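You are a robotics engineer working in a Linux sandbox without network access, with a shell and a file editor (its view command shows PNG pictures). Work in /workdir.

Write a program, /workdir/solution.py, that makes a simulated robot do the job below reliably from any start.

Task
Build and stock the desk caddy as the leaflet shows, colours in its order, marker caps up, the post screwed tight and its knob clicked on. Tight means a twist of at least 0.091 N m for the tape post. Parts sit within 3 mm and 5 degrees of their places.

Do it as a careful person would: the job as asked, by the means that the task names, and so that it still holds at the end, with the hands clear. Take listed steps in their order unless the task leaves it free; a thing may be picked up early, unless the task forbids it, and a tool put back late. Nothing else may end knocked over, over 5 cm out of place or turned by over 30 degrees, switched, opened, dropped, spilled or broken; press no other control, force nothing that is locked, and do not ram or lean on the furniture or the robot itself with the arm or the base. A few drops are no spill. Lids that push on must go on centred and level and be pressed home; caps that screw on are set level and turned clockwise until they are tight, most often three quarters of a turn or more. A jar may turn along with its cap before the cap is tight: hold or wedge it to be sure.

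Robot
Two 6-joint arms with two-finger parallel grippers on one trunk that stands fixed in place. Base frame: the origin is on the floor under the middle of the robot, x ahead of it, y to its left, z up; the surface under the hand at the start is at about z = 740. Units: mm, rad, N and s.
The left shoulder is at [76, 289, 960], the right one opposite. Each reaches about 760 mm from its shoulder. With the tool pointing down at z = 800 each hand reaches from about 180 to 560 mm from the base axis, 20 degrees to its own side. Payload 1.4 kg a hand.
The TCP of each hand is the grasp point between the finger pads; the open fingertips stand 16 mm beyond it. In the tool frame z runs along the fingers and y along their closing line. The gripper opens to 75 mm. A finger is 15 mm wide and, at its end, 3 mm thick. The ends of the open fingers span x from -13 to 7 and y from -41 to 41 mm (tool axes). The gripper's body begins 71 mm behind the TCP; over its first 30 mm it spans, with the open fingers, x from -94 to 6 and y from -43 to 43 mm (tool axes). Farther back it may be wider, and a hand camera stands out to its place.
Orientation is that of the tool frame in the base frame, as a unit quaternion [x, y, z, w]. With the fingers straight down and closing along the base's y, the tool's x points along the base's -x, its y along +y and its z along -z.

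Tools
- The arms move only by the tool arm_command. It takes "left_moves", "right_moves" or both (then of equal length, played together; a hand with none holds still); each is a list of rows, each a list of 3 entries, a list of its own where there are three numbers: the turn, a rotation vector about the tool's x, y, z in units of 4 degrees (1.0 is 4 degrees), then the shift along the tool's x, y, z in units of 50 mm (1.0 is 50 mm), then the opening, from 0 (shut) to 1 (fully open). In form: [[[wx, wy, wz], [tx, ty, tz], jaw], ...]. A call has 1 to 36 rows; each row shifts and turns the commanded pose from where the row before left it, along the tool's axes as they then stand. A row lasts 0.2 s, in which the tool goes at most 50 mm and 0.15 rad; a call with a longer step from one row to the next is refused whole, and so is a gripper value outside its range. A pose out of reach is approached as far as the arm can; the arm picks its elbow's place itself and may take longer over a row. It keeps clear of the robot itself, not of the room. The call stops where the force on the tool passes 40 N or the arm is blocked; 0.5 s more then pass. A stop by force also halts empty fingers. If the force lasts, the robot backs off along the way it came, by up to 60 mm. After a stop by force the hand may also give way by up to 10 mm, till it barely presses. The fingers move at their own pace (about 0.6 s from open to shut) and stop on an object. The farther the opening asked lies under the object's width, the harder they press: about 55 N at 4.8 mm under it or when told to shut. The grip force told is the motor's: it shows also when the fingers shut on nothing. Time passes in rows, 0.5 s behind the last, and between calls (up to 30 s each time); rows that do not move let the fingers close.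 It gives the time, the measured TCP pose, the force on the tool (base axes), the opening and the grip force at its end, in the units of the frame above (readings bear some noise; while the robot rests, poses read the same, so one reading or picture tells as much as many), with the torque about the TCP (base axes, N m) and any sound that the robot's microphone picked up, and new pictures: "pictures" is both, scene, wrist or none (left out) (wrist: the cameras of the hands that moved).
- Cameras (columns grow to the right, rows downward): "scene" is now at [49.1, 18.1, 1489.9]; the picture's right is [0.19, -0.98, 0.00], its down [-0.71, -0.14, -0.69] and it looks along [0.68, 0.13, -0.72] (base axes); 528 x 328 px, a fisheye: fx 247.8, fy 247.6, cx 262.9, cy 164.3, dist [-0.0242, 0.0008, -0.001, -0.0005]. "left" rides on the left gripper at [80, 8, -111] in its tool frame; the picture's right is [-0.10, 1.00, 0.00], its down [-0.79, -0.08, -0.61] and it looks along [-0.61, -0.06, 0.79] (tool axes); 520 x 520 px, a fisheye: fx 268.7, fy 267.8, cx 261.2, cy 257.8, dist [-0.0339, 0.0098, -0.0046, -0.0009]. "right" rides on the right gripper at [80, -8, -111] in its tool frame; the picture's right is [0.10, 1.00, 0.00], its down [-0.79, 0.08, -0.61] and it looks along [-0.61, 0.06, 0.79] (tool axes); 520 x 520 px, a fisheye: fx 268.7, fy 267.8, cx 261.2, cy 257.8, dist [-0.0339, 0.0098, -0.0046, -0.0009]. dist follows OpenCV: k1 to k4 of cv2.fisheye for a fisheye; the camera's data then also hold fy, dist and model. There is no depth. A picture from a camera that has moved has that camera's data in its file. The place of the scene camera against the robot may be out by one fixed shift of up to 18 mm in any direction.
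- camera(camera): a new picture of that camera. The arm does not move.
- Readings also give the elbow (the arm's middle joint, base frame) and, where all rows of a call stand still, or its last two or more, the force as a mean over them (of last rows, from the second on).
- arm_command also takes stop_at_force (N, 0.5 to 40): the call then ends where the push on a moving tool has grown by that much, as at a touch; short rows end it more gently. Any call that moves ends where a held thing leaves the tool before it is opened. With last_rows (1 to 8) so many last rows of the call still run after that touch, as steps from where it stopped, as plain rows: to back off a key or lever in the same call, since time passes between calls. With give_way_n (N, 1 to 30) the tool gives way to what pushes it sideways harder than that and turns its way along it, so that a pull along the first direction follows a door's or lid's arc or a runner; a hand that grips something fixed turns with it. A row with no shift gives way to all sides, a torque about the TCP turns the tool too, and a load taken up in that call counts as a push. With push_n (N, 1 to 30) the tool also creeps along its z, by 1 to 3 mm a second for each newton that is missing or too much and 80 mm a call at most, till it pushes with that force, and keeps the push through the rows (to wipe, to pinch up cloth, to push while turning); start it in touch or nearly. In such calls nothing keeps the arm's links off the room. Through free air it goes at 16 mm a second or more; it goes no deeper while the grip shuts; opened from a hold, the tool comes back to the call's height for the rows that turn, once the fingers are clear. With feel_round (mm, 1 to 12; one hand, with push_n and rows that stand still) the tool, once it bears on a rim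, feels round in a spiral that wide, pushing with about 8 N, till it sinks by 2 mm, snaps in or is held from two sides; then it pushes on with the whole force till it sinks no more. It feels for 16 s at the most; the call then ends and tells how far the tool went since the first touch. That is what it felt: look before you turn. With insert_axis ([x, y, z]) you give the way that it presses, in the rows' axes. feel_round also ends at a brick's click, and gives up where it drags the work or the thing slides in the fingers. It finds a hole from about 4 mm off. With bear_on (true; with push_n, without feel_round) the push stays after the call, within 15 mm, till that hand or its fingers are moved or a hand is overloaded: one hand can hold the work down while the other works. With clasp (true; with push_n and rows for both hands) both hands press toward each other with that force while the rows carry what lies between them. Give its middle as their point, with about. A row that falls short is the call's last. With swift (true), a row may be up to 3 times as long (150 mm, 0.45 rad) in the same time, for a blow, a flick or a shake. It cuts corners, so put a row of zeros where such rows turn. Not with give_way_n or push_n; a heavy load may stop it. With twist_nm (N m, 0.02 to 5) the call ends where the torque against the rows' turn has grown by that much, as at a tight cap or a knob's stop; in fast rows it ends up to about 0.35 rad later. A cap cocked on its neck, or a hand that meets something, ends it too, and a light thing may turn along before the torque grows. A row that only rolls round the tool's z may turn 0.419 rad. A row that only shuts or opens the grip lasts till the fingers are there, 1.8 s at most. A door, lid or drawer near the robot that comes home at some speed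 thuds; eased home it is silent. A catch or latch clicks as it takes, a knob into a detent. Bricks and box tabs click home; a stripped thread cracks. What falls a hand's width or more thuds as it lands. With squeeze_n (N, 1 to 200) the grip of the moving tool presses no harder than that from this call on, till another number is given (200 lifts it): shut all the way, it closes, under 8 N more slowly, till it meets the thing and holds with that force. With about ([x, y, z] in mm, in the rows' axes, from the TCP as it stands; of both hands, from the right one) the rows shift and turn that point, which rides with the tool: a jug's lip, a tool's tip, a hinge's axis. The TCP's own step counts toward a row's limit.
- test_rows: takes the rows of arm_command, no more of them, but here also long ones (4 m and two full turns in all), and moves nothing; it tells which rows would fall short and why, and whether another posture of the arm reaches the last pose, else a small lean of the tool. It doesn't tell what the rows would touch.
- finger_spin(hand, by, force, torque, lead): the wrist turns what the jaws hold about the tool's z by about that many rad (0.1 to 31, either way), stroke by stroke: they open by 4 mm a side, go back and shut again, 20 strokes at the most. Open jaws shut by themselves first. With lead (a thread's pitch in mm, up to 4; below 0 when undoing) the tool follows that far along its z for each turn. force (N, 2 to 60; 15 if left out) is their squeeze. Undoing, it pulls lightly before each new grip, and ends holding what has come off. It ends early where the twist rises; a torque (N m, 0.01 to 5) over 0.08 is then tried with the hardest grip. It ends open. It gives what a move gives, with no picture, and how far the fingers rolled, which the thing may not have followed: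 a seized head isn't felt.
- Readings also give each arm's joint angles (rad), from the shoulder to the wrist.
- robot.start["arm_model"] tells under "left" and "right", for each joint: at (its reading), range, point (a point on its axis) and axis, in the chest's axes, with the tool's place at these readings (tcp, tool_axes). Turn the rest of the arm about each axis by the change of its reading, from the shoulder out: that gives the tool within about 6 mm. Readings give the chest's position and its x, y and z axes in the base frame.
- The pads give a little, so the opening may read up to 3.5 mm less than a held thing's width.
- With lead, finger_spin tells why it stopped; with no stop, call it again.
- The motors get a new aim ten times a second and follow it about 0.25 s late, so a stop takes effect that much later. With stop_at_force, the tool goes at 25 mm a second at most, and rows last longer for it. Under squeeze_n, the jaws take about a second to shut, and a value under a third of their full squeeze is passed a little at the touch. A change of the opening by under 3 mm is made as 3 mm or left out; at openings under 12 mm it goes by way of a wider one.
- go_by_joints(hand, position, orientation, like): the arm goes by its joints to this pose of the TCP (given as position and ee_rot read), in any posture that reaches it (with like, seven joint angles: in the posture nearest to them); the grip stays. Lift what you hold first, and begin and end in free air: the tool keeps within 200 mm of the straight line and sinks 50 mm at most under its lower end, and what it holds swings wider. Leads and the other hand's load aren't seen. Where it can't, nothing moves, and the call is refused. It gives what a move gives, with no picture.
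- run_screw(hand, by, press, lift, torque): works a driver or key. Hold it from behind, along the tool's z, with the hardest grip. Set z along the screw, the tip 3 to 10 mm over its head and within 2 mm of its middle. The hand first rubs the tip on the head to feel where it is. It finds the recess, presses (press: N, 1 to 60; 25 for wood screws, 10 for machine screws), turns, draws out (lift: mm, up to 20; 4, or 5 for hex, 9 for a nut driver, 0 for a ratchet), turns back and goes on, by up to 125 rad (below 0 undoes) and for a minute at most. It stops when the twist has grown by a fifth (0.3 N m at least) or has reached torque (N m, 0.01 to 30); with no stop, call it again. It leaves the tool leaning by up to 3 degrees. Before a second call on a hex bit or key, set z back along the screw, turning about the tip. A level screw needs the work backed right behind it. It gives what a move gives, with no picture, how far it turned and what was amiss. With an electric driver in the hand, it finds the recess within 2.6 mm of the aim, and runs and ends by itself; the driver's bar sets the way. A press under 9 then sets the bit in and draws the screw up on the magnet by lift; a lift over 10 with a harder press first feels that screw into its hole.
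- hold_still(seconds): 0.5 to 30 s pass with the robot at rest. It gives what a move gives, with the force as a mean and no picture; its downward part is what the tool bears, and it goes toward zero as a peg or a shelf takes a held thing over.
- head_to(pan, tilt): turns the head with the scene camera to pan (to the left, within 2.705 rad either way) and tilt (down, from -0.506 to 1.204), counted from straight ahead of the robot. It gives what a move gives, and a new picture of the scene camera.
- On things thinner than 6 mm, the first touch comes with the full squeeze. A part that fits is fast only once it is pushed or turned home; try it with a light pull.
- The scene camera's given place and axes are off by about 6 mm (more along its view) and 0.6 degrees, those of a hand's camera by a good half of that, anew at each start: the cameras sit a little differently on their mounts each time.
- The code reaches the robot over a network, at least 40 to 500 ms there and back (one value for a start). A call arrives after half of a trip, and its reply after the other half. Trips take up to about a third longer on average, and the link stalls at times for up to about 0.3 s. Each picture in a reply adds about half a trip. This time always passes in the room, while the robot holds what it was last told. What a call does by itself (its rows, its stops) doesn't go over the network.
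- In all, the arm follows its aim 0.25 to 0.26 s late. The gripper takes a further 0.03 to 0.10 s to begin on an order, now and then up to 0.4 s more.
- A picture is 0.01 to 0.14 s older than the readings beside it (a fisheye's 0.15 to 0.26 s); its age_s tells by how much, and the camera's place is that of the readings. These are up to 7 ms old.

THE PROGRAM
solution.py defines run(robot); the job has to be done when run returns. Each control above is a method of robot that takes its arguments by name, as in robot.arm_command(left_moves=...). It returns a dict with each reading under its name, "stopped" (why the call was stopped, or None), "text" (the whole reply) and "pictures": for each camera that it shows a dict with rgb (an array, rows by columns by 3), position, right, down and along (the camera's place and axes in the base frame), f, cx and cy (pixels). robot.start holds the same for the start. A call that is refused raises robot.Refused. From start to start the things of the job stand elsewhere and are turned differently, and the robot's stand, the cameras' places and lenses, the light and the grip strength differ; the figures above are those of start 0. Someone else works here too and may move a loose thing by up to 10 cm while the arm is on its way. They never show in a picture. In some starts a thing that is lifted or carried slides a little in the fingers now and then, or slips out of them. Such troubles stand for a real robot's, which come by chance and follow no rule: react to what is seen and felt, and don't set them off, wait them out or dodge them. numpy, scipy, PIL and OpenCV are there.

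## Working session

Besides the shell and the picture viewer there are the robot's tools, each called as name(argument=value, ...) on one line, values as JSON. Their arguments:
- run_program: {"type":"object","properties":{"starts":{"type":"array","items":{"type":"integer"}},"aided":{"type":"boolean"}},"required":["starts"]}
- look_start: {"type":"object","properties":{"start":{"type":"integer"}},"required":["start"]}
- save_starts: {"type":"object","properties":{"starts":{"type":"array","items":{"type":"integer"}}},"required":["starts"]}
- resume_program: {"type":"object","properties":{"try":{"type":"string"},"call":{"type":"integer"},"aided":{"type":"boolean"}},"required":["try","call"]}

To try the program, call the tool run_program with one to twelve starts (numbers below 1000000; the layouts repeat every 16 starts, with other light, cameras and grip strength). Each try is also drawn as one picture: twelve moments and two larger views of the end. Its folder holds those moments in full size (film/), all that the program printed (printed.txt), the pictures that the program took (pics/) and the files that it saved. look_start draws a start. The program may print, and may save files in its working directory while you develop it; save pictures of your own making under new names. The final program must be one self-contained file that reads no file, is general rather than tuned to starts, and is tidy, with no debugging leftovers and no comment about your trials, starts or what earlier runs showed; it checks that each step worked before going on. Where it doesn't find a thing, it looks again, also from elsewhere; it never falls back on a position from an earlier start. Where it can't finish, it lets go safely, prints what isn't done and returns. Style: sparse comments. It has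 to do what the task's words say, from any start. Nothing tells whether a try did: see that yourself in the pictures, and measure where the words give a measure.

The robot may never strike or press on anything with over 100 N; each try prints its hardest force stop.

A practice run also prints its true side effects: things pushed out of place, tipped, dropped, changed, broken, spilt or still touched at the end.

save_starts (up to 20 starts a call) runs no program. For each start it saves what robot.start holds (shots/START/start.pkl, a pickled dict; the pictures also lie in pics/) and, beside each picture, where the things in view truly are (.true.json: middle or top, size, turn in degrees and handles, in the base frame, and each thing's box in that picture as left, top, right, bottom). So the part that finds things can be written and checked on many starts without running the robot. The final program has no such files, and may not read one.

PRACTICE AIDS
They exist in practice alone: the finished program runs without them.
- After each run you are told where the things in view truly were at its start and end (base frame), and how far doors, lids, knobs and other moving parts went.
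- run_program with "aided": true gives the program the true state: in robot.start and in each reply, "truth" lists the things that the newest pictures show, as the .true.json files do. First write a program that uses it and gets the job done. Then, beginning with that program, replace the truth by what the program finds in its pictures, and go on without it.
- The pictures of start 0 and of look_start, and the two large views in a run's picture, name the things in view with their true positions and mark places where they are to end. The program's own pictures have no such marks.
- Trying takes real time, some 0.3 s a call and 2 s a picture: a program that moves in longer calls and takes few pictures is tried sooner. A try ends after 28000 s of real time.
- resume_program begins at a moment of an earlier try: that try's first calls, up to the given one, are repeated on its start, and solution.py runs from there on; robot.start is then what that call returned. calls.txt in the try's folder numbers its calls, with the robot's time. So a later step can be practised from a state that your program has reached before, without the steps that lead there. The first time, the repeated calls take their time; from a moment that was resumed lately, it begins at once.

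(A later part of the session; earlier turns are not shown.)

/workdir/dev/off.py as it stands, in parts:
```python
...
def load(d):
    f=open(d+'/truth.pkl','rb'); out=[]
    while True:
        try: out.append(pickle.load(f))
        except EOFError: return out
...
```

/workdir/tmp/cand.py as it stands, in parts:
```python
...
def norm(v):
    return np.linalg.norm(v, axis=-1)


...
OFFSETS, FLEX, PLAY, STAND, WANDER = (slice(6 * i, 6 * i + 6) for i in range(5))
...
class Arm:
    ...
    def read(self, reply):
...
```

```bash
cd /workdir; cat dev/off.py; cat dev/src/e_world.py
```

```text
import numpy as np,sys,glob,pickle,re
G=-37.3; S=np.array((-81.7,-52.6,-23.6,81.7))+G; PX=(S[2]+S[3])/2
np.set_printoptions(precision=1,suppress=True,linewidth=220,floatmode='fixed')
def load(d):
    f=open(d+'/truth.pkl','rb'); out=[]
    while True:
        try: out.append(pickle.load(f))
        except EOFError: return out
def offsets(truth):
    T={}
    for t in truth: T.setdefault(t['name'],[]).append(t)
    if 'caddy base' not in T: return {}
    b=T['caddy base'][0]; c=np.array(b['centre'][:2])
    def rel(t,yaw):
        a=np.radians(yaw); return (np.array(t['centre'][:2])-c)@np.array([[np.cos(a),-np.sin(a)],[np.sin(a),np.cos(a)]])
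    def cost(yaw):
        e=0
        for t in T.get('caddy cross wall',[]):
            p=rel(t,yaw); e+=min(p[1]**2,4)
        for n in T:
            if 'post' in n or 'knob' in n:
                p=rel(T[n][0],yaw); e+=3*min(p[1]**2,4)
        return e+(yaw-b['yaw'])**2
    yaw=min(b['yaw']+np.linspace(-.5,.5,11),key=cost); out={}
    for k,n,x in [('plate','marker plate',PX),('red','red felt marker',PX-32),('blue','blue felt marker',PX),('green','green felt marker',PX+32),('yellow','yellow memo block',(S[0]+S[1])/2),('pink','pink memo block',(S[1]+S[2])/2)]:
        if n in T:
            p=rel(T[n][0],yaw)-(x,0)
            if abs(p).max()<6 and T[n][0]['centre'][2]<818: out[k]=p
    return out
if __name__=='__main__':
    E,Tt=[],[]
    for d in sorted(glob.glob('/workdir/runs/%03d_*'%int(sys.argv[1]))):
        L=load(d); log=open(d+'/log.txt').read()
        m=re.search(r'\[(\d+)\] OFFSETS (.*)',log); call=int(m[1]); est=np.array([x.split() for x in re.findall(r'\((.*?)\)',m[2])],float)[[6,15,16,17,13,14]]
        last={}
        for c,t in L:
            if c<=call: last.update(offsets(t))
        tr=np.array([last[k] for k in('plate','red','blue','green','yellow','pink')])
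        print(d[-3:],'true',*tr,'worst %.1f'%np.linalg.norm(tr,axis=1).max()); print('    est ',*est,'worst %.1f'%np.linalg.norm(est,axis=1).max())
        E.append(est); Tt.append(tr)
    E,Tt=np.array(E),np.array(Tt)
    print('true mean',*Tt.mean(0)); print('true sd  ',*Tt.std(0)); print('est mean ',*E.mean(0)); print('est sd   ',*E.std(0)); print('diff sd  ',*(E-Tt).std(0))
# ---------------------------------------------------------------- the estimate of all poses


def loose(xy, z, tilt, yaw):
    """The spread of a pose, in mm and degrees."""
    return np.array([xy, xy, z, tilt * DEG, tilt * DEG, yaw * DEG])


Match = namedtuple("Match", "edges colour share count fits")
REACHES = (3.5, 2.5, 2, 2)  # how many pixels away edges are sought, round by round
ENOUGH_SPOTS = 12  # with fewer spots in view, colour gets less say against the edges
SWELL = 0.25  # by how many pixels a whole outline may look too fat or too thin


class Body:
    """Something with a pose relative to its parent (the room, if there is none)."""

    def __init__(self, world, kind, colour=None, parent=None, local=None, spread=None):
        self.world, self.kind, self.colour = world, kind, colour
        self.parent, self.local = parent, np.eye(4) if local is None else local
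        self.at = None if spread is None else world.enrol(self, spread)
        self.known, self.misses, self.match = local is not None, 0, None

    def __str__(self):
        return f"{self.colour} {self.kind}" if self.kind in ("roll", "memo", "marker") else self.kind

    @property
    def shape(self):
        return SHAPES[self.kind]

    def pose(self):
        return self.local if self.parent is None else self.parent.pose() @ self.local

    def centre(self):
        return apply(self.pose(), self.shape.centre)

    def lowest(self):
        return apply(self.pose(), self.shape.points)[:, 2].min()

    def jacobian(self):
        """How the body moves about the origin with each figure of the estimate."""
        J = np.zeros((6, len(self.world.covariance))) if self.parent is None else self.parent.jacobian()
        if self.at is not None:
            J[:, self.at] += adjoint(frame(self.pose()[:3, 3], None if self.parent is None else self.parent.pose()[:3, :3]))
        return J

    def nudge(self, d):
        self.local = frame(self.local[:3, 3] + d[:3], rot(d[3:], 1.0) @ self.local[:3, :3])

    def put(self, parent, local, spread):
        self.parent, self.local, self.known, self.misses = parent, local, True, 0
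        self.world.forget(self.at, 0.0, spread)

    def loosen(self, spread, about=None):
        """Allows for a motion against the parent, about the body's origin or about a point in the parent's axes."""
        root = adjoint(frame(np.zeros(3) if about is None else about - self.local[:3, 3])) * spread
        self.world.covariance[self.at, self.at] += root @ root.T
        return root @ root.T

    def root(self):
        return self.parent.root() if isinstance(self.parent, Body) else self

    def family(self):
        return [self] + [b for child in self.world.things if child.parent is self for b in child.family()]


class Outline:
    """The edges and colour spots of a body that one picture should show."""

    def __init__(self, body, picture, pose=None):
        self.body, pose = body, body.pose() if pose is None else pose
        eye = apply(inverse(pose), picture.eye)
        stride = max(1, int(norm(eye - body.shape.centre) / 300))
        self.points, self.directions, self.outward = body.shape.contour(eye)[::stride].swapaxes(0, 1)
        self.spots = body.shape.facing_spots(eye)

    def measure(self, picture, pose=None):
        pose = self.body.pose() if pose is None else pose
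        W = apply(pose, self.points)
        self.uv, self.flow = picture.flow(W)
        along = picture.project(W + 0.5 * self.directions @ pose[:3, :3].T) - self.uv
        self.normals = unit(along)[:, ::-1] * (-1, 1)
        self.length = np.minimum(2.5 * norm(along), 1)
        self.rows = np.einsum("ni,nij->nj", self.normals, self.flow)
        self.swell = (unit(self.rows[:, :3]) * unit(self.outward @ pose[:3, :3].T)).sum(1)
        self.spot_uv, self.spot_flow = picture.flow(apply(pose, self.spots))
        return self

    def judge(self, picture, least):
        self.measure(picture)
        offsets, weights = picture.edges_near(self.uv, self.normals, np.full(len(self.uv), 2.0))
        edges = np.average((np.abs(offsets) < 0.9) & (weights > 0.25), weights=self.length + 1e-6)
        colour = picture.likeness(self.body.colour, self.spot_uv).mean() if len(self.spots) >= 3 else 0.5
        return Match(edges, colour, self.share, len(self.points), edges + 0.25 * colour > least)


def climb(views, covariance, rng):
    """The small motion, within a spread, that best lays outlines on their pictures; and how well edges and colours agree."""
    values, vectors = np.linalg.eigh(covariance)
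    root, lines = vectors * np.sqrt(np.maximum(values, 0)), []
    for picture, outlines in views:
        uv, flow, normals = (np.concatenate([getattr(o, name) for o in outlines]) for name in ("uv", "flow", "normals"))
        some = rng.permutation(len(uv))[:260 // len(views)]
        lines.append((picture, uv[some], flow[some] @ root, normals[some]))
    spots = [(picture, o.body.colour, o.spot_uv, o.spot_flow @ root) for picture, outlines in views for o in outlines if len(o.spots)]
    count, flow = sum(len(s[2]) for s in spots) + 1e-9, np.concatenate([line[2] for line in lines])

    def evidence(z):
        def moved(uv, flow):
            return uv + (z @ flow.reshape(-1, 6).T).reshape(len(z), -1, 2)
        edges = sum(picture.ridge_at(moved(uv, f), normals).sum(1) for picture, uv, f, normals in lines)
        colour = sum(picture.likeness(c, moved(uv, f)).sum(1) for picture, c, uv, f in spots)
        return edges / len(flow), np.zeros(len(z)) + colour / count

    def merit(z):
        return np.dot((1, 0.4 * min(1, count / ENOUGH_SPOTS)), evidence(z)) - 0.003 * (z * z).sum(1)

    gains, axes = np.linalg.eigh(np.einsum("nij,nik->jk", flow, flow) / len(flow))
    pixels = np.sqrt(np.maximum(gains, 1e-9))
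    z = 1.3 * rng.normal(size=(int(np.clip(30 * np.prod(1 + pixels / 2), 100, 6000)), 6))
    z[0] = 0
    z = z[np.argsort(-merit(z))[:4 + len(z) // 250]]
    for step in np.geomspace(2.5, 0.35, 14):
        tries = z[:, None] + (rng.normal(size=(len(z), 14, 6)) * np.minimum(step / pixels, 0.5) * 0.7) @ axes.T
        tries[:, 0] = z
        merits = merit(tries.reshape(-1, 6)).reshape(len(z), -1)
        z = tries[np.arange(len(z)), merits.argmax(1)]
    z = z[merits.max(1).argmax()]
    return (root @ z, *np.ravel(evidence(z[None])))


class World:
    """A Kalman filter over the errors of the arms and cameras and the poses of all things, fed by edges."""

    def __init__(self):
        self.covariance, self.members = np.zeros((0, 0)), []
        self.things, self.arms, self.back_wall = [], [], np.inf
        self.rng = np.random.default_rng(0)

    def enrol(self, member, spread):
        at = slice(len(self.covariance), len(self.covariance) + len(spread))
        self.covariance = block_diag(self.covariance, np.diag(np.square(spread)))
        self.members.append(member)
        return at

    def forget(self, at, kept, spread):
        self.covariance[at] *= np.reshape(kept, (-1, 1))
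        self.covariance[:, at] *= kept
        self.covariance[at, at] += np.diag(np.square(spread))

    def shift(self, change, picture):
        for member in self.members:
            member.nudge(change[member.at])
        picture.aim()

    def add(self, kind, colour, parent=None, local=None, spread=loose(1, 1, 1, 1)):
        self.things.append(Body(self, kind, colour, parent, local, spread))
        return self.things[-1]

    def present(self):
        return [thing for thing in self.things if thing.known and thing.root().known]

    def blockers(self, picture, without=()):
        """All convex bodies that can hide something: their owner, the body, its pose and a margin."""
        out = [(thing, solid, pose, 0.4) for thing in self.present() if thing not in without
               for pose in [thing.pose()] for solid in thing.shape.solids]
        return out + picture.robot

    def visible(self, picture, W, owners, blockers):
        seen = picture.covers(picture.project(W))
        sight, distance = unit(W - picture.eye), norm(W - picture.eye)
        for owner, solid, pose, grow in blockers:
            to = apply(pose, solid.centre) - picture.eye
            reach = solid.radius + 2 * grow
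            cone = np.sqrt(to @ to - reach ** 2) if to @ to > reach ** 2 else -np.inf
            near = np.flatnonzero(seen & (sight @ to > cone) & (distance > norm(to) - reach))
            if len(near):
                back = inverse(pose)
                margin = np.where(owners[near] == id(owner), -0.3, grow)[:, None]
                seen[near] &= ~solid.hides(apply(back, picture.eye), apply(back, W[near]), margin)
        return seen

    def outlines(self, picture, bodies, blockers=None):
        """What should be seen of some bodies."""
        outlines = [Outline(body, picture) for body in bodies]
        if not outlines:
            return []
        sets = [apply(o.body.pose(), np.r_[o.points, o.spots]) for o in outlines]
        owners = np.concatenate([np.full(len(P), id(o.body)) for P, o in zip(sets, outlines)])
        seen = self.visible(picture, np.concatenate(sets), owners, self.blockers(picture) if blockers is None else blockers)
        for o, keep in zip(outlines, np.split(seen, np.cumsum([len(P) for P in sets]))):
            n = len(o.points)
            o.share = keep[:n].sum() / max(n, 1)
            o.points, o.directions, o.outward, o.spots = o.points[keep[:n]], o.directions[keep[:n]], o.outward[keep[:n]], o.spots[keep[n:]]
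        return [o.measure(picture) for o in outlines if len(o.points) >= 6]

    def relative(self, picture, outlines):
        camera = picture.camera.jacobian()
        return np.concatenate([o.body.jacobian() - camera for o in outlines])

    def blur(self, outlines, reference):
        """How many pixels each outline may be off against a camera or another body."""
        J = reference.jacobian()
        S = [o.body.jacobian() - J for o in outlines]
        return np.array([np.sqrt(abs(np.mean(((o.rows @ (s @ self.covariance @ s.T)) * o.rows).sum(1)))) for o, s in zip(outlines, S)])

    def rough_fit(self, picture, outlines):
        """The change of the estimate that lays outlines on the picture as one rigid group with the first."""
        S = self.relative(picture, outlines[:1])
        spread = S @ self.covariance @ S.T
        move = climb([(picture, outlines)], spread, self.rng)[0]
        return self.covariance @ S.T @ np.linalg.lstsq(spread, move, rcond=1e-14)[0]

    def fine_fit(self, picture, outlines, change, reaches):
        """Fits outlines to their nearest edges; returns the change of the estimate and its new covariance."""
        S = self.relative(picture, outlines)
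        cross = self.covariance @ S.T
        about = [adjoint(frame(apply(o.body.pose(), o.points.mean(0)))) * np.r_[[1] * 3, [0.5 / o.body.shape.radius] * 3]
                 * norm(o.body.centre() - picture.eye) / 2000 for o in outlines]
        slack = block_diag(*[a @ a.T for a in about])
        total = S @ cross + slack
        splits = np.cumsum([len(o.points) for o in outlines])[:-1]
        for reach in reaches:
            uv, normals = np.concatenate([o.measure(picture).uv for o in outlines]), np.concatenate([o.normals for o in outlines])
            found = picture.edges_near(uv, normals, np.full(len(uv), reach))
            offsets, weights = (np.split(a, splits) for a in found)
            step = np.zeros((len(outlines), 6))
            for _ in range(3):
                A, b = [], []
                for o, d, w, s in zip(outlines, offsets, weights, step):
                    w = 3.0 * w * o.length / (1 + ((d - o.rows @ s) / (0.3 * reach)) ** 2) ** 2
                    weighted = o.rows.T * w - np.outer(o.rows.T @ (w * o.swell), w * o.swell) / (w @ o.swell ** 2 + SWELL ** -2)
                    A.append(weighted @ o.rows)
                    b.append(weighted @ d)
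                A = block_diag(*A)
                gain = np.linalg.inv(np.eye(len(A)) + A @ total)
                pull = gain @ (np.concatenate(b) + A @ S @ change)
                step = (total @ pull - S @ change).reshape(-1, 6)
            self.shift(cross @ pull - change, picture)
            change = cross @ pull
        covariance = self.covariance - cross @ gain @ A @ cross.T
        return change, (covariance + covariance.T) / 2

    def promise(self, picture, bodies, change):
        """How well some bodies would lie on their edges after a fine fit that sets out from a change of the estimate."""
        self.shift(change, picture)
        outlines = self.outlines(picture, bodies)
        if outlines:
            change = self.fine_fit(picture, outlines, change, REACHES)[0]
        edges = sum(o.judge(picture, 0).edges for o in outlines)
        self.shift(-change, picture)
        return edges

    def fit(self, picture, outlines, rough, least=0.48):
        """Takes in what a picture tells of those outlines that it bears out."""
        bodies, change = [o.body for o in outlines], np.zeros(len(self.covariance))
        if rough:
            starts, held = (change, self.rough_fit(picture, outlines)), bodies[0].root().parent is not None
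            change = max(starts, key=lambda start: self.promise(picture, bodies, start)) if held else starts[1]
            self.shift(change, picture)
            outlines = self.outlines(picture, bodies)
        good, reaches = outlines, REACHES
        while good:
            change, covariance = self.fine_fit(picture, good, change, reaches)
            for o in outlines:
                o.body.match = o.judge(picture, least)
            kept = [o for o in good if o.body.match.fits]
            if len(kept) == len(good):
                self.covariance = covariance
                return True
            good, reaches = kept, (2.5, 2)
        self.shift(-change, picture)
        return False

    def look(self, picture):
        """Updates the estimate from a picture; each thing's match then tells how well it was seen there."""
        fingers = [finger for arm in self.arms if arm.camera is picture.camera and not arm.held and arm.width > 25 for finger in arm.fingers]
        for body in self.things + fingers:
            body.match = None
        picture.robot = [entry for arm in self.arms for entry in arm.blockers(picture)] + [(self, DECK, np.eye(4), 2.0)]
        waiting = self.present() + fingers
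        outlines = self.outlines(picture, waiting)
        while outlines:
            blur = self.blur(outlines, picture.camera)
            first = np.argmax([np.sqrt(len(o.points)) / max(b, 1) for o, b in zip(outlines, blur)])
            outlines.insert(0, outlines.pop(first))
            carrier = outlines[0].body.root().parent
            close = self.blur(outlines, outlines[0].body) < (2.5 if blur[first] > 1.2 else 1.2)
            group = [o for o, near in zip(outlines, close) if near and o.body.root().parent is carrier]
            self.fit(picture, group, blur[first] > 1.2)
            waiting = [o.body for o in outlines if o not in group]
            outlines = self.outlines(picture, waiting)

    def seek(self, picture, body, spread, about=None, least=0.68):
        """Looks for a body in a wider spread, which is taken back if it is not there either."""
        added = body.loosen(spread, about)
        outlines = self.outlines(picture, [part for part in body.family() if part.known])
        if not (outlines and self.fit(picture, outlines, True, least)):
            self.covariance[body.at, body.at] -= added
```

```bash
cd /workdir; for r in 52 53; do python dev/off.py $r 2>&1 | tail -32; done; python dev/err.py tmp/ends49_50.txt | cut -c1-170 | awk '{print $1, $(NF-8), $(NF-7), $(NF-6),$(NF-5),$(NF-4),$(NF-3), $NF}' | head -24
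```

```text
400 true [ 0.2 -0.8] [-0.8  0.0] [-0.7  0.2] [ 0.2 -1.6] [ 0.4 -1.5] [-1.6 -0.1] worst 1.6
    est  [-0.8 -0.4] [-0.8 -0.5] [-0.6 -0.1] [ 0.6 -0.7] [ 0.7 -1.4] [-1.3 -0.3] worst 1.6
401 true [ 0.2 -0.0] [-0.1 -0.2] [ 0.2 -0.0] [-0.4  1.2] [-2.3 -0.4] [-1.2 -0.9] worst 2.4
    est  [-0.9 -0.2] [-0.5  0.4] [-0.0  0.4] [-0.3  0.6] [-1.8 -1.0] [-1.2 -0.5] worst 2.1
402 true [-0.7  0.3] [-0.8  0.4] [-0.7  0.3] [-0.8 -0.8] [ 0.3 -1.5] [-1.7 -1.4] worst 2.2
    est  [0.2 0.0] [-0.1  0.3] [-0.5 -0.3] [-0.4 -0.1] [ 1.0 -1.3] [-1.6 -1.4] worst 2.1
403 true [-1.5  1.3] [-0.5  0.7] [-1.2  0.4] [-1.2  1.3] [ 0.6 -0.8] [-0.3 -1.0] worst 2.0
    est  [-0.2  0.7] [-0.8 -0.1] [-0.9  0.6] [-0.9  1.6] [ 0.7 -1.0] [-0.2 -1.0] worst 1.8
404 true [0.2 0.8] [-0.7 -0.1] [-1.0 -0.0] [0.0 0.9] [-1.3 -1.1] [-1.7 -1.3] worst 2.2
    est  [0.3 0.6] [-0.2  0.6] [-0.5 -0.1] [0.0 0.4] [-1.1 -0.6] [-0.6 -1.0] worst 1.3
405 true [0.3 0.9] [0.1 0.8] [ 0.2 -0.0] [0.6 1.1] [-1.5 -1.5] [-0.1 -0.1] worst 2.1
    est  [0.2 0.7] [-0.4  0.8] [-0.9  0.9] [-0.2  1.4] [-1.9 -1.1] [-0.5  0.3] worst 2.2
406 true [-1.6  2.1] [-1.8  1.6] [-0.7  1.0] [-2.4  1.7] [-0.3 -1.5] [ 0.9 -0.8] worst 3.0
    est  [-0.3 -0.4] [-0.7  0.6] [-0.8  0.5] [-1.5  0.9] [-0.3 -1.0] [ 0.9 -1.3] worst 1.7
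407 true [-0.7  2.3] [0.3 1.5] [0.3 1.3] [-0.7  2.2] [ 0.3 -1.2] [ 2.3 -1.3] worst 2.7
    est  [0.5 1.0] [0.4 1.3] [-0.2  1.3] [-0.6  1.5] [ 0.3 -1.1] [ 1.6 -1.2] worst 2.0
409 true [-1.6  2.1] [-1.8  1.8] [-1.6  2.1] [-1.3  2.5] [-1.1  1.0] [-1.2 -1.3] worst 2.8
    est  [0.3 0.7] [-1.4  1.0] [-1.1  1.3] [-1.0  0.9] [-0.6  0.8] [-1.0 -1.7] worst 2.0
410 true [ 1.2 -0.1] [0.8 0.0] [ 0.2 -0.2] [ 0.6 -0.3] [-0.1  2.2] [1.3 1.8] worst 2.2
    est  [-0.0 -0.7] [-0.4 -0.2] [-0.4 -0.5] [ 0.3 -0.5] [0.2 1.3] [1.2 0.7] worst 1.4
411 true [0.2 0.2] [-0.0  1.1] [0.2 0.2] [0.3 0.4] [ 0.2 -2.2] [ 0.2 -1.3] worst 2.2
    est  [-0.5  0.6] [-0.7  0.9] [-0.6  0.8] [-0.0  0.4] [-0.2 -1.0] [ 0.5 -0.6] worst 1.1
413 true [0.2 0.1] [ 0.1 -0.4] [0.2 0.1] [ 0.4 -0.3] [-1.1 -0.6] [-2.0 -0.5] worst 2.1
    est  [-0.5  0.8] [-0.9 -0.4] [-0.5  0.7] [ 0.5 -0.4] [-1.0  0.0] [-1.9  0.2] worst 1.9
true mean [-0.3  0.8] [-0.4  0.6] [-0.4  0.4] [-0.4  0.7] [-0.5 -0.8] [-0.4 -0.7]
true sd   [0.9 1.0] [0.8 0.7] [0.6 0.7] [0.9 1.2] [0.9 1.2] [1.3 0.9]
est mean  [-0.1  0.3] [-0.5  0.4] [-0.6  0.5] [-0.3  0.5] [-0.3 -0.6] [-0.3 -0.6]
est sd    [0.4 0.6] [0.4 0.6] [0.3 0.6] [0.6 0.8] [0.9 0.8] [1.1 0.7]
diff sd   [1.1 0.9] [0.7 0.5] [0.5 0.5] [0.4 0.7] [0.3 0.5] [0.4 0.5]
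416 true [-0.7  2.2] [-0.7  2.0] [0.3 2.2] [-0.7  2.4] [ 1.4 -1.5] [-1.6 -0.1] worst 2.5
    est  [-0.5  0.3] [-0.6 -0.6] [-0.5  0.0] [-1.2  1.3] [ 0.6 -1.4] [-1.9 -0.4] worst 1.9
418 true [ 0.2 -0.6] [ 0.1 -0.9] [-0.8 -1.5] [ 0.2 -1.3] [-2.7 -0.4] [-1.8 -1.0] worst 2.7
    est  [-0.6  0.5] [ 0.2 -0.3] [-0.4 -0.4] [ 0.6 -0.1] [-1.9 -0.7] [-1.8 -0.7] worst 2.0
420 true [ 0.0 -0.4] [ 0.2 -1.0] [ 1.0 -0.6] [0.8 0.1] [-0.9 -1.0] [-1.5 -1.7] worst 2.3
    est  [-0.0  0.6] [ 0.7 -0.5] [ 0.6 -0.4] [ 0.5 -0.1] [-0.9 -1.1] [-1.4 -0.9] worst 1.7
422 true [1.3 0.7] [1.1 0.8] [2.3 0.6] [2.4 0.5] [-0.1 -1.0] [-0.0 -0.8] worst 2.5
    est  [-0.0  0.3] [ 0.4 -0.0] [1.1 0.3] [ 1.3 -0.0] [-0.3 -0.6] [-0.5 -0.9] worst 1.3
423 true [1.3 0.3] [1.2 0.6] [1.3 0.3] [ 2.3 -0.1] [0.4 0.4] [1.3 0.1] worst 2.3
    est  [-0.1 -0.1] [ 0.3 -0.1] [-0.5  0.1] [ 1.3 -0.5] [-0.2 -0.4] [ 0.7 -0.6] worst 1.4
424 true [-0.8 -0.1] [-0.1  0.3] [0.2 0.1] [-0.6 -0.3] [ 0.8 -0.1] [-1.0 -0.9] worst 1.4
    est  [0.2 0.7] [0.0 0.0] [-0.0 -0.1] [-0.3 -0.3] [ 0.2 -0.0] [-0.5 -1.2] worst 1.3
425 true [ 0.2 -0.3] [0.1 0.4] [ 1.1 -1.4] [ 1.2 -1.1] [ 0.1 -0.1] [-1.0 -1.5] worst 1.8
    est  [-0.2  1.2] [0.3 0.9] [0.6 0.3] [ 1.2 -1.0] [-0.2  0.4] [-0.9 -1.0] worst 1.6
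426 true [ 1.3 -0.7] [ 0.2 -1.1] [1.2 0.3] [ 1.4 -0.5] [-1.2  1.3] [2.0 0.6] worst 2.0
    est  [ 0.4 -0.8] [ 0.2 -1.5] [ 1.2 -0.1] [ 1.3 -1.1] [-1.5  1.1] [1.3 1.2] worst 1.9
427 true [-0.7 -0.8] [ 0.2 -1.4] [-0.7 -0.8] [ 0.4 -1.0] [ 0.1 -0.7] [ 0.2 -1.3] worst 1.4
    est  [-1.3  1.0] [ 0.2 -0.4] [-0.7 -0.0] [0.7 0.3] [ 0.8 -0.6] [ 0.9 -0.6] worst 1.6
428 true [ 0.3 -1.2] [-0.0 -1.0] [ 1.5 -2.0] [ 0.7 -1.4] [-1.6 -0.7] [-1.2 -1.3] worst 2.5
    est  [-0.7  0.9] [-0.3 -0.2] [ 0.6 -0.5] [ 0.3 -0.7] [-1.4  0.1] [-1.2 -1.2] worst 1.7
430 true [1.8 1.7] [2.2 1.0] [2.0 0.7] [2.7 0.6] [1.1 0.3] [ 0.1 -1.8] worst 2.8
    est  [0.1 0.5] [0.8 0.5] [0.9 0.5] [1.1 0.1] [0.0 0.3] [-0.9 -1.5] worst 1.7
431 true [0.3 0.3] [ 0.2 -0.3] [ 0.2 -0.7] [ 0.3 -0.0] [-0.7 -1.4] [-0.7 -0.7] worst 1.6
    est  [ 0.6 -0.0] [ 0.5 -0.6] [-0.1  0.1] [0.9 0.3] [ 0.2 -1.5] [ 0.1 -0.4] worst 1.5
true mean [0.4 0.1] [ 0.4 -0.0] [ 0.8 -0.2] [ 0.9 -0.2] [-0.3 -0.4] [-0.4 -0.9]
true sd   [0.8 1.0] [0.7 1.0] [0.9 1.1] [1.1 1.0] [1.1 0.8] [1.1 0.7]
est mean  [-0.2  0.4] [ 0.2 -0.2] [ 0.2 -0.0] [ 0.6 -0.1] [-0.4 -0.4] [-0.5 -0.7]
est sd    [0.5 0.5] [0.4 0.6] [0.6 0.3] [0.7 0.6] [0.8 0.7] [1.0 0.7]
diff sd   [0.8 1.2] [0.5 0.9] [0.6 1.0] [0.6 0.7] [0.6 0.4] [0.5 0.4]
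300 memo (-0.6 -2.2) ( 0.6 -1.2) 2.3
301 | memo (-1.9 -1.4) (-0.8 -1.4) 2.4
302 memo ( 0.3 -0.3) (-0.1 -0.4) 1.4
303 memo (-0.7 -1.4) ( 0.3 -1.7) 1.7
304 memo ( 1.4 -1.5) (-1.7 -1.1) 2.0
305 memo ( 0.1 -1.2) (-1.7 -1.4) 2.2
306 ( 0.4 -0.4) ( 0.4 0.6) 1.9
307 memo ( 0.2 -1.4) (-1.3 -0.1) 1.4
308 memo (-1.8 -0.8) ( 0.7 -1.1) 2.0
309 | memo (-2.5 -0.2) (-1.4 -1.1) 2.5
310 memo (-0.0 1.5) ( 1.1 1.2) 2.6
311 memo (-0.8 -2.0) ( 0.2 -2.5) 2.5
312 memo (-1.0 0.3) ( 0.2 -1.0) 2.3
313 | memo (-1.5 -0.9) (-1.3 -0.5) 3.1
314 memo (-0.2 0.7) ( 1.1 -1.0) 1.5
315 memo (-0.0 -0.6) ( 1.1 -0.5) 2.4
320 memo ( 1.4 -0.6) (-0.6 0.5) 1.8
321 | memo (-2.3 -1.1) (-1.2 -1.5) 2.6
323 ( 0.4 -1.1) ( 0.2 -0.9) 2.2
324 memo (-2.1 -0.9) ( 0.5 -1.5) 2.2
326 ( 0.5 -0.1) ( 0.5 -2.0) 3.1
327 memo (-1.7 -1.1) ( 0.3 -1.2) 2.0
329 memo ( 0.6 -0.7) (-0.1 -0.1) 1.5
331 | memo (-0.9 -1.1) (-0.8 -1.3) 1.5awk: cmd. line:1: (FILENAME=- FNR=26) fatal: attempt to access field -7
```

```bash
cd /workdir; awk '/plan (yellow|pink) memo/{p=1} /plan (red|blue|green) marker/{p=0} p' runs/053_start418/log.txt | cut -c1-170;  awk '/plan (yellow|pink) memo/{p=1} /plan (red|blue|green) marker/{p=0} p' runs/053_start420/log.txt | cut -c1-170; cat dev/src/f_arm.py
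```

```text
[1026] plan yellow memo left 1.70 lean 20.00 (-2.4 0.0 77.6) None 
[1029]   sight yellow memo <e0.98 c0.95 s1.00 n126>
[1031]   sight yellow memo <e0.95 c0.95 s1.00 n126>
[1032]    settle (-0.6 0.1 -1.0)
[1032]   at grasp (0.9 -0.2 0.7 0.1 0.4 -0.2)
[1033]   width 41.80 grip 14.90
[1035]   held <e0.99 c0.95 s0.78 n98> width 41.80 (-3.7 0.1 -3.2 -0.3 0.1 0.2)
[1038]   sight base <e0.89 c0.37 s0.26 n176>
[1038]   approach <e0.93 c0.80 s0.75 n94> (0.2 -2.1 13.3 -0.4 -0.3 0.2) grip (-3.1 0.0 -3.7 -0.1 -0.4 0.1)
[1040]   sight base <e0.90 c0.49 s0.25 n164>
[1040]   approach <e0.98 c0.87 s0.79 n99> (-1.3 -0.6 -1.1 -0.2 0.2 0.1) grip (-3.0 -0.0 -3.8 -0.2 -0.4 0.2)
[1041]   ready (0.6 -0.5 0.7 -0.1 0.0 -0.1)
[1042]   entry 49.80 (-1.3 -1.5 39.1) (2.5 -1.4 1.0)
[1043]   entry 34.80 (-1.4 -1.4 24.2) (-0.7 1.4 0.7)
[1044]   stage 8.23 (-0.8 0.0 8.4) (0.5 -0.1 2.2)
[1045]   stage -2.00 (-1.2 -0.9 -2.4) (0.0 0.0 1.3)
[1045]   down (-1.2 -0.9 -2.4 -0.2 0.2 0.1) force (0.0 0.0 1.3)
[1050]   sight yellow memo <e0.88 c0.95 s0.46 n58>
[1050]   released (-0.5 -0.2 -0.1 0.1 -1.1 0.4)
[1055]   seated? yellow memo <e0.95 c0.94 s0.40 n66>
[1058]   seated? yellow memo <e0.89 c0.94 s0.54 n64>
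[1063]   seated? yellow memo <e0.88 c0.94 s0.45 n74>
[1063] PROBE present yellow memo True
[1063] === checkpoint 14
[1068]   seated? pink memo <e0.50 c0.00 s0.45 n75>
[1073]   seated? pink memo <e0.31 c0.00 s0.42 n70 NO>
[1076]   seated? pink memo <e0.38 c0.00 s0.56 n66 NO>
[1076] PROBE absent pink memo False
[1077] plan pink memo left 1.58 lean 30.00 (-3.5 0.0 77.1) None 
[1080]   sight pink memo <e0.92 c0.94 s1.00 n126>
[1082]   sight pink memo <e0.89 c0.92 s1.00 n126>
[1083]    settle (-1.1 0.1 -0.5)
[1083]   at grasp (1.2 0.3 -0.1 -0.1 0.4 -0.0)
[1084]   width 41.50 grip 17.50
[1086]   held <e0.98 c0.86 s0.79 n100> width 41.50 (-1.6 0.0 -1.4 0.2 0.5 -0.1)
[1089]   sight base <e0.88 c0.57 s0.29 n195>
[1089]   approach <e0.89 c0.75 s0.89 n112> (-1.7 -1.2 9.7 -0.1 0.4 0.1) grip (-1.3 -0.0 -1.7 0.0 0.3 -0.2)
[1091]   sight base <e0.93 c0.57 s0.28 n188>
[1091]   approach <e0.92 c0.72 s0.78 n98> (-0.7 -1.3 1.2 -0.1 0.3 0.0) grip (-1.4 -0.1 -1.6 -0.0 0.5 -0.1)
[1092]   ready (-2.6 -0.7 -2.9 -0.4 0.5 0.1)
[1093]   entry 49.80 (-1.7 -1.3 39.6) (-1.0 0.8 0.5)
[1094]   entry 34.80 (-1.7 -0.8 24.0) (-5.4 4.0 -0.2)
[1095]   stage 8.00 (-1.9 -0.9 7.0) (-0.5 0.3 1.2)
[1096]   stage -2.00 (-1.0 -0.8 -3.3) (0.5 -0.6 2.0)
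[1096]   down (-1.0 -0.8 -3.3 -0.1 0.0 0.1) force (0.5 -0.6 2.0)
[1101]   sight pink memo <e0.93 c0.92 s0.43 n54>
[1101]   released (-0.7 -0.6 -0.2 0.1 -0.1 0.1)
[1106]   seated? pink memo <e0.91 c0.93 s0.43 n71>
[1111]   seated? pink memo <e0.91 c0.68 s0.39 n65>
[1114]   seated? pink memo <e0.77 c0.83 s0.42 n70>
[1114] PROBE present pink memo True
[1114] === checkpoint 15
[1119]   seated? red marker <e0.26 c0.22 s0.51 n86 NO>
[1124]   seated? red marker <e0.22 c0.00 s0.54 n90 NO>
[1127]   seated? red marker <e0.47 c0.00 s0.55 n91 NO>
[1127] PROBE absent red marker False
[670] plan yellow memo left 1.40 lean 40.00 (-4.5 0.0 76.4) None 
[675]   sight yellow memo <e0.79 c0.79 s1.00 n126>
[677]   sight yellow memo <e0.79 c0.79 s1.00 n126>
[678]    settle (0.8 0.0 2.1)
[679]    settle (-0.3 -0.3 -0.1)
[679]   at grasp (0.4 0.1 -0.2 0.2 0.3 0.2)
[680]   width 41.70 grip 16.50
[682]   held <e0.96 c0.95 s0.79 n100> width 41.70 (-2.4 0.1 -2.1 0.2 -0.7 -0.0)
[685]   sight base <e0.88 c0.29 s0.27 n180>
[685]   approach <e0.96 c0.93 s0.78 n98> (3.3 -1.1 9.3 -0.3 -1.2 -0.1) grip (-1.3 -0.1 -0.5 0.0 -2.4 -0.1)
[687]   sight base <e0.86 c0.29 s0.26 n171>
[687]   approach <e0.99 c0.93 s0.79 n100> (-2.9 0.2 -2.5 -0.1 0.5 0.3) grip (-1.5 -0.1 -0.3 0.1 -2.4 0.1)
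[688]   ready (-1.3 -0.4 -2.2 -0.1 0.3 0.1)
[689]   entry 49.80 (-1.0 -1.2 39.2) (-4.8 1.8 0.0)
[690]   entry 34.80 (2.6 5.8 34.4) (-0.7 0.3 5.0)
[691]   entry 34.80 (0.3 0.7 26.6) (-1.4 -0.3 0.0)
[692]   stage 10.59 (0.1 -0.7 10.4) (0.8 0.3 1.2)
[693]   stage -2.00 (-0.7 -0.9 -2.0) (0.4 -0.6 1.6)
[693]   down (-0.7 -0.9 -2.0 -0.2 0.1 0.1) force (0.4 -0.6 1.6)
[698]   sight yellow memo <e0.98 c0.95 s0.46 n58>
[698]   released (-0.2 -0.6 0.3 0.4 -1.2 0.6)
[698] === checkpoint 14
[699] plan pink memo left 1.70 lean 20.00 (-2.4 0.0 77.6) None 
[702]   sight pink memo <e0.95 c0.91 s1.00 n126>
[704]   sight pink memo <e0.96 c0.87 s1.00 n126>
[705]    settle (-0.2 0.7 -0.2)
[705]   at grasp (0.7 -0.2 -0.1 0.0 -0.0 -0.3)
[706]   width 41.70 grip 15.50
[708]   held <e0.97 c0.72 s0.81 n102> width 41.70 (-1.1 0.0 -1.7 0.0 0.0 0.0)
[711]   sight base <e0.81 c0.35 s0.34 n225>
[711]   approach <e0.96 c0.55 s0.81 n102> (0.7 3.1 19.6 0.9 -0.7 -0.2) grip (-1.0 0.0 -1.8 0.0 -0.0 0.1)
[713]   sight base <e0.84 c0.37 s0.29 n195>
[713]   approach <e0.88 c0.63 s0.81 n102> (-0.7 0.3 -0.8 -0.0 -0.0 -0.0) grip (-1.0 0.1 -1.8 0.2 0.1 0.2)
[714]   ready (-0.6 -0.3 1.4 -0.1 0.2 -0.0)
[715]   entry 49.80 (-1.4 -1.9 39.9) (-0.5 0.2 0.0)
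[716]   entry 34.80 (-0.1 -0.8 25.0) (-1.4 0.1 0.3)
[717]   stage 9.04 (-1.4 -1.2 9.2) (1.0 -0.1 1.6)
[718]   stage -2.00 (-0.1 -0.2 -0.6) (2.4 0.2 1.8)
[718]   down (-0.1 -0.2 -0.6 -0.1 -0.0 -0.0) force (2.4 0.2 1.8)
[723]   sight pink memo <e0.89 c0.94 s0.44 n55>
[723]   released (-0.8 -0.5 -0.3 0.4 -0.5 0.4)
[723] === checkpoint 15
# ---------------------------------------------------------------- the arms

FRICTION_BAND = np.array([4.6, 14.5, 8, 5.3, 7.2, 7.4]) * 1e-3
STIFFNESS = np.array([80.0, 80, 80, 40, 15, 15])
OFFSETS, FLEX, PLAY, STAND, WANDER = (slice(6 * i, 6 * i + 6) for i in range(5))
WANDER_SPREAD = np.array([0.08, 0.05, 0.05, 0.1, 0.08, 0.08]) * DEG
BALL_RADIUS = 48.0
BALL = Solid(BALL_RADIUS * unit(grid(*[(-1, 0, 1)] * 3)))


def read_pose(reply, name):
    return frame(reply[name + "_position"], Rotation.from_quat(reply[name + "_ee_rot"]).as_matrix())


def camera_pose(data):
    u, _, vt = np.linalg.svd(np.array([data["right"], data["down"], data["along"]], float).T)
    return frame(data["position"], u @ vt)


class Arm:
    """Where a hand truly is: its joint readings, corrected by errors that the pictures reveal."""

    def __init__(self, world, name, start):
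        self.world, self.name, self.side = world, name, 1 if name == "left" else -1
        self.errors = np.zeros(30)
        self.errors[FLEX] = np.array([0, 0.04, 0.04, 0.5, 0.9, 0]) * DEG
        self.errors[PLAY] = np.array([-0.16, -0.04, 0, 0, -0.04, -0.05]) * DEG
        self.at = world.enrol(self, np.r_[np.array([1, 1, 1, 2.5, 2, 2.5, 0, 0.06, 0.08, 0.25, 0.6, 0.5]) * DEG,
                                          np.full(6, 0.03 * DEG), loose(9, 9, 0.5, 0.01), WANDER_SPREAD])
        self.lag, self.push, self.trim, self.band = np.zeros(6), np.zeros(6), np.zeros(6), FRICTION_BAND
        self.command, self.jaw, self.held, self.grasp, self.berth = read_pose(start, name), FULL_OPENING, None, None, 2.0
        self.mishaps = []
        self.q = self.aim = joints_for(self.side, self.command)[0]
        mount = inverse(read_pose(start, name)) @ camera_pose(start["pictures"][name])
        self.camera = Body(world, "camera", None, self, mount, loose(2.8, 2.8, 0.35, 0.35))
        self.fingers = [Body(world, kind, None, self, np.eye(4)) for kind in ("left finger", "right finger")]
        self.palm = Body(world, "palm", None, self, np.eye(4))
        self.read(start)
        world.arms.append(self)

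    def read(self, reply):
        q = joints_for(self.side, read_pose(reply, self.name))[0]
        self.lag = np.clip(self.lag + (q - self.q) / 0.003, -1, 1)
        self.unsettle(np.exp(-np.maximum(np.abs(q - self.q) - 0.001, 0) / 0.02))
        self.q, self.width = q, reply[self.name + "_gripper_width"]
        self.force, self.torque = np.array(reply[self.name + "_force"]), np.array(reply[self.name + "_wrist_torque"])
        self.grip = reply[self.name + "_grip_force"]  #D
        for finger, sign in zip(self.fingers, (-1, 1)):
            finger.local = frame(sign * self.width / 2 * Y)
        self.cached = None

    def unsettle(self, kept, more=1.0):
        at = slice(self.at.start + WANDER.start, self.at.stop)
        self.errors[WANDER] *= kept
        self.world.forget(at, kept * np.ones(6), more * WANDER_SPREAD * np.sqrt(1 - kept ** 2))
        self.cached = None

    def nudge(self, d):
        self.errors += d
        self.cached = None

    def stand(self):
        return frame(shoulder(self.side)) @ motion(self.errors[STAND]) @ frame(-shoulder(self.side))

    def bias(self, q):
        return self.errors[OFFSETS] + self.errors[FLEX] * joint_loads(self.side, q)

    def true_pose(self, q):
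        return self.stand() @ linkage(self.side, q + self.bias(q))[0]

    def joints_to(self, T):
        """The angles at which the tool truly has this pose, and the stretch left."""
        q, spare = joints_for(self.side, inverse(self.stand()) @ T)
        return q - self.bias(q - self.bias(q)), spare

    def state(self):
        if self.cached is None:
            loads = joint_loads(self.side, self.q)
            T, points, axes = linkage(self.side, self.angles() + self.bias(self.q))
            stand = self.stand()
            points, axes = apply(stand, points), axes @ stand[:3, :3].T
            J = np.r_[np.cross(points, axes).T, axes.T]
            self.cached = stand @ T, np.c_[J, J * loads, J * self.lag, adjoint(frame(shoulder(self.side))), J]
        return self.cached

    def pose(self):
        return self.state()[0]

    def jacobian(self):
        J = np.zeros((6, len(self.world.covariance)))
        J[:, self.at] = self.state()[1]
        return J

    def balls(self, q):
        """The centres of balls that cover the links between the shoulder and the hand."""
        _, P, axes = linkage(self.side, q + self.bias(q))
        elbow, wrist, hand = P[..., 2, :], P[..., 3, :], P[..., 4, :]
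        bend = elbow + FOREARM[0] * spin(2, -self.side * q[..., 0]) @ spin(1, q[..., 1] + q[..., 2]) @ X
        centres = [P[..., 1, :] + t * (elbow - P[..., 1, :]) for t in (0.4, 0.6, 0.8, 1)] + [wrist, hand]
        centres += [wrist + t * (bend - wrist) for t in (0.2, 0.4, 0.6, 0.8, 1)] + [hand + 58 * self.side * axes[..., 4, :]]
        return apply(self.stand(), np.stack(centres, -2))

    def solids(self):
        """The convex bodies of the whole arm, each with its owner and pose."""
        hand = [(body, solid, body.pose()) for body in self.fingers + [self.palm] for solid in body.shape.solids]
        return hand + [(self, BALL, frame(centre)) for centre in self.balls(self.q)]

    def blockers(self, picture):
        if picture.camera is self.camera:
            return [entry + (1.5,) for entry in self.solids() if entry[0] is not self and entry[1] not in CAMERA_SOLIDS]
        return [entry + (4.0,) for entry in self.solids()]

    def mishaps_at(self, tools):
        """How often things have gone wrong lately with the tool about at each of some poses."""
        return sum((norm(tools[:, :3, 3] - T[:3, 3]) < 30) & ((tools[:, :3, :3] * T[:3, :3]).sum((1, 2)) > 2.9) for T in self.mishaps)

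    def angles(self):
        """The readings, corrected by the joints' present play."""
        return self.q + self.errors[PLAY] * self.lag + self.errors[WANDER]

    def lead(self, qs, newtons=0.0):
        """The poses to command so that the joints go through these angles in spite of play and friction, pressing down if held up."""
        poses, last = [], self.angles()
        for q in qs:
            self.push = np.where(np.abs(q - last) > 0.0007, np.sign(q - last), 0.6 * self.push)
            self.aim, last = q - self.errors[PLAY] * np.where(np.abs(self.push) == 1, self.push, self.lag) - self.errors[WANDER], q
            T, points, axes = linkage(self.side, q)
            strain = newtons * np.cross(axes, points - T[:3, 3])[:, 2] / 1000 / STIFFNESS
            poses.append(linkage(self.side, np.clip(self.aim + self.band * self.push + self.trim + strain, JOINT_LOW, JOINT_HIGH))[0])
        return poses

    def learn(self):
        """Adapts the allowance for friction to where a free move has ended."""
        with open("learn.pkl", "ab") as f: pickle.dump((LOG["calls"], self.side, self.aim, self.q, self.push, self.band, self.trim), f)  #D
        miss = np.clip(self.aim - self.q, -0.01, 0.01) * (np.abs(self.push) == 1)
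        self.band = np.clip(self.band + 0.04 * miss * self.push, 0.5 * FRICTION_BAND, 2 * FRICTION_BAND)
        self.trim += 0.04 * miss

    def rows(self, poses):
        """The rows that take the command through these poses."""
        rows = []
        for T in poses:
            start, step = self.command, twist(inverse(self.command) @ T)
            count = int(max(norm(step[:3]) / 49, norm(step[3:]) / 0.147)) + 1
            for k in range(count):
                following = blend(start, T, (k + 1) / count)
                step, self.command = twist(inverse(self.command) @ following), following
                rows.append([(step[3:] / (4 * DEG)).tolist(), (step[:3] / 50).tolist(), self.jaw / FULL_OPENING])
        return rows
```

```bash
cd /workdir/dev; cat > dn1.py <<'EOT'
import re,glob,numpy as np
from off import load,offsets
np.set_printoptions(precision=2,suppress=True)
R={}
for d in sorted(glob.glob('/workdir/runs/05[23]_*')):
    log=open(d+'/log.txt').read().splitlines(); L=load(d)
    b=next(t for c,T in L for t in T if t['name']=='caddy base'); a=np.radians(b['yaw']); Rz=np.array([[np.cos(a),-np.sin(a)],[np.sin(a),np.cos(a)]])
    m=re.search(r'\[(\d+)\] OFFSETS (.*)','\n'.join(log)); est=np.array([x.split() for x in re.findall(r'\((.*?)\)',m[2])],float)
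    idx={'plate':6,'yellow memo':13,'pink memo':14,'red marker':15,'blue marker':16,'green marker':17}; xs={'plate':-8,'yellow memo':-104,'pink memo':-75,'red marker':-40,'blue marker':-8,'green marker':24}
    last={}
    for l in log:
        m=re.search(r'\] plan (.*?) (left|right) \S+ lean (\S+)',l)
        if m: cur=m.groups()
        m=re.search(r'\]   down \((.*?)\)',l)
        if m and cur[0] in idx: last[cur[0]]=(cur[1],np.array(m[1].split(),float))
    for k,(arm,v) in last.items():
        p=np.array(b['centre'][:2])+Rz@(xs[k],0); r=p-(76,289 if arm=='left' else -289); r/=np.linalg.norm(r); B=np.array([r,(-r[1],r[0])])@Rz
        R.setdefault((k.split()[-1],arm),[]).append(np.r_[B@v[:2],B@est[idx[k]]])
for k,v in R.items():
    v=np.array(v); print(k,len(v),'down rad,tan | final rad,tan mean',v.mean(0),'sd',v.std(0),'corr',np.round([np.corrcoef(v[:,i],v[:,i+2])[0,1] for i in (0,1)],2))
EOT
python dn1.py
```

```text
('plate', 'left') 20 down rad,tan | final rad,tan mean [1.10 0.23 0.34 0.32] sd [0.70 0.48 0.53 0.32] corr [ 0.18 -0.02]
('memo', 'right') 6 down rad,tan | final rad,tan mean [-0.90 -0.03 -1.37  0.08] sd [0.46 0.25 0.39 0.66] corr [0.24 0.52]
('memo', 'left') 42 down rad,tan | final rad,tan mean [-0.72  0.13 -0.93  0.19] sd [0.63 0.51 0.69 0.75] corr [0.17 0.19]
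('marker', 'right') 72 down rad,tan | final rad,tan mean [ 0.78  0.04  0.28 -0.07] sd [1.03 0.48 0.78 0.51] corr [0.71 0.44]
('plate', 'right') 4 down rad,tan | final rad,tan mean [1.73 0.46 0.74 0.20] sd [0.40 0.52 0.58 0.27] corr [0.98 0.70]
```

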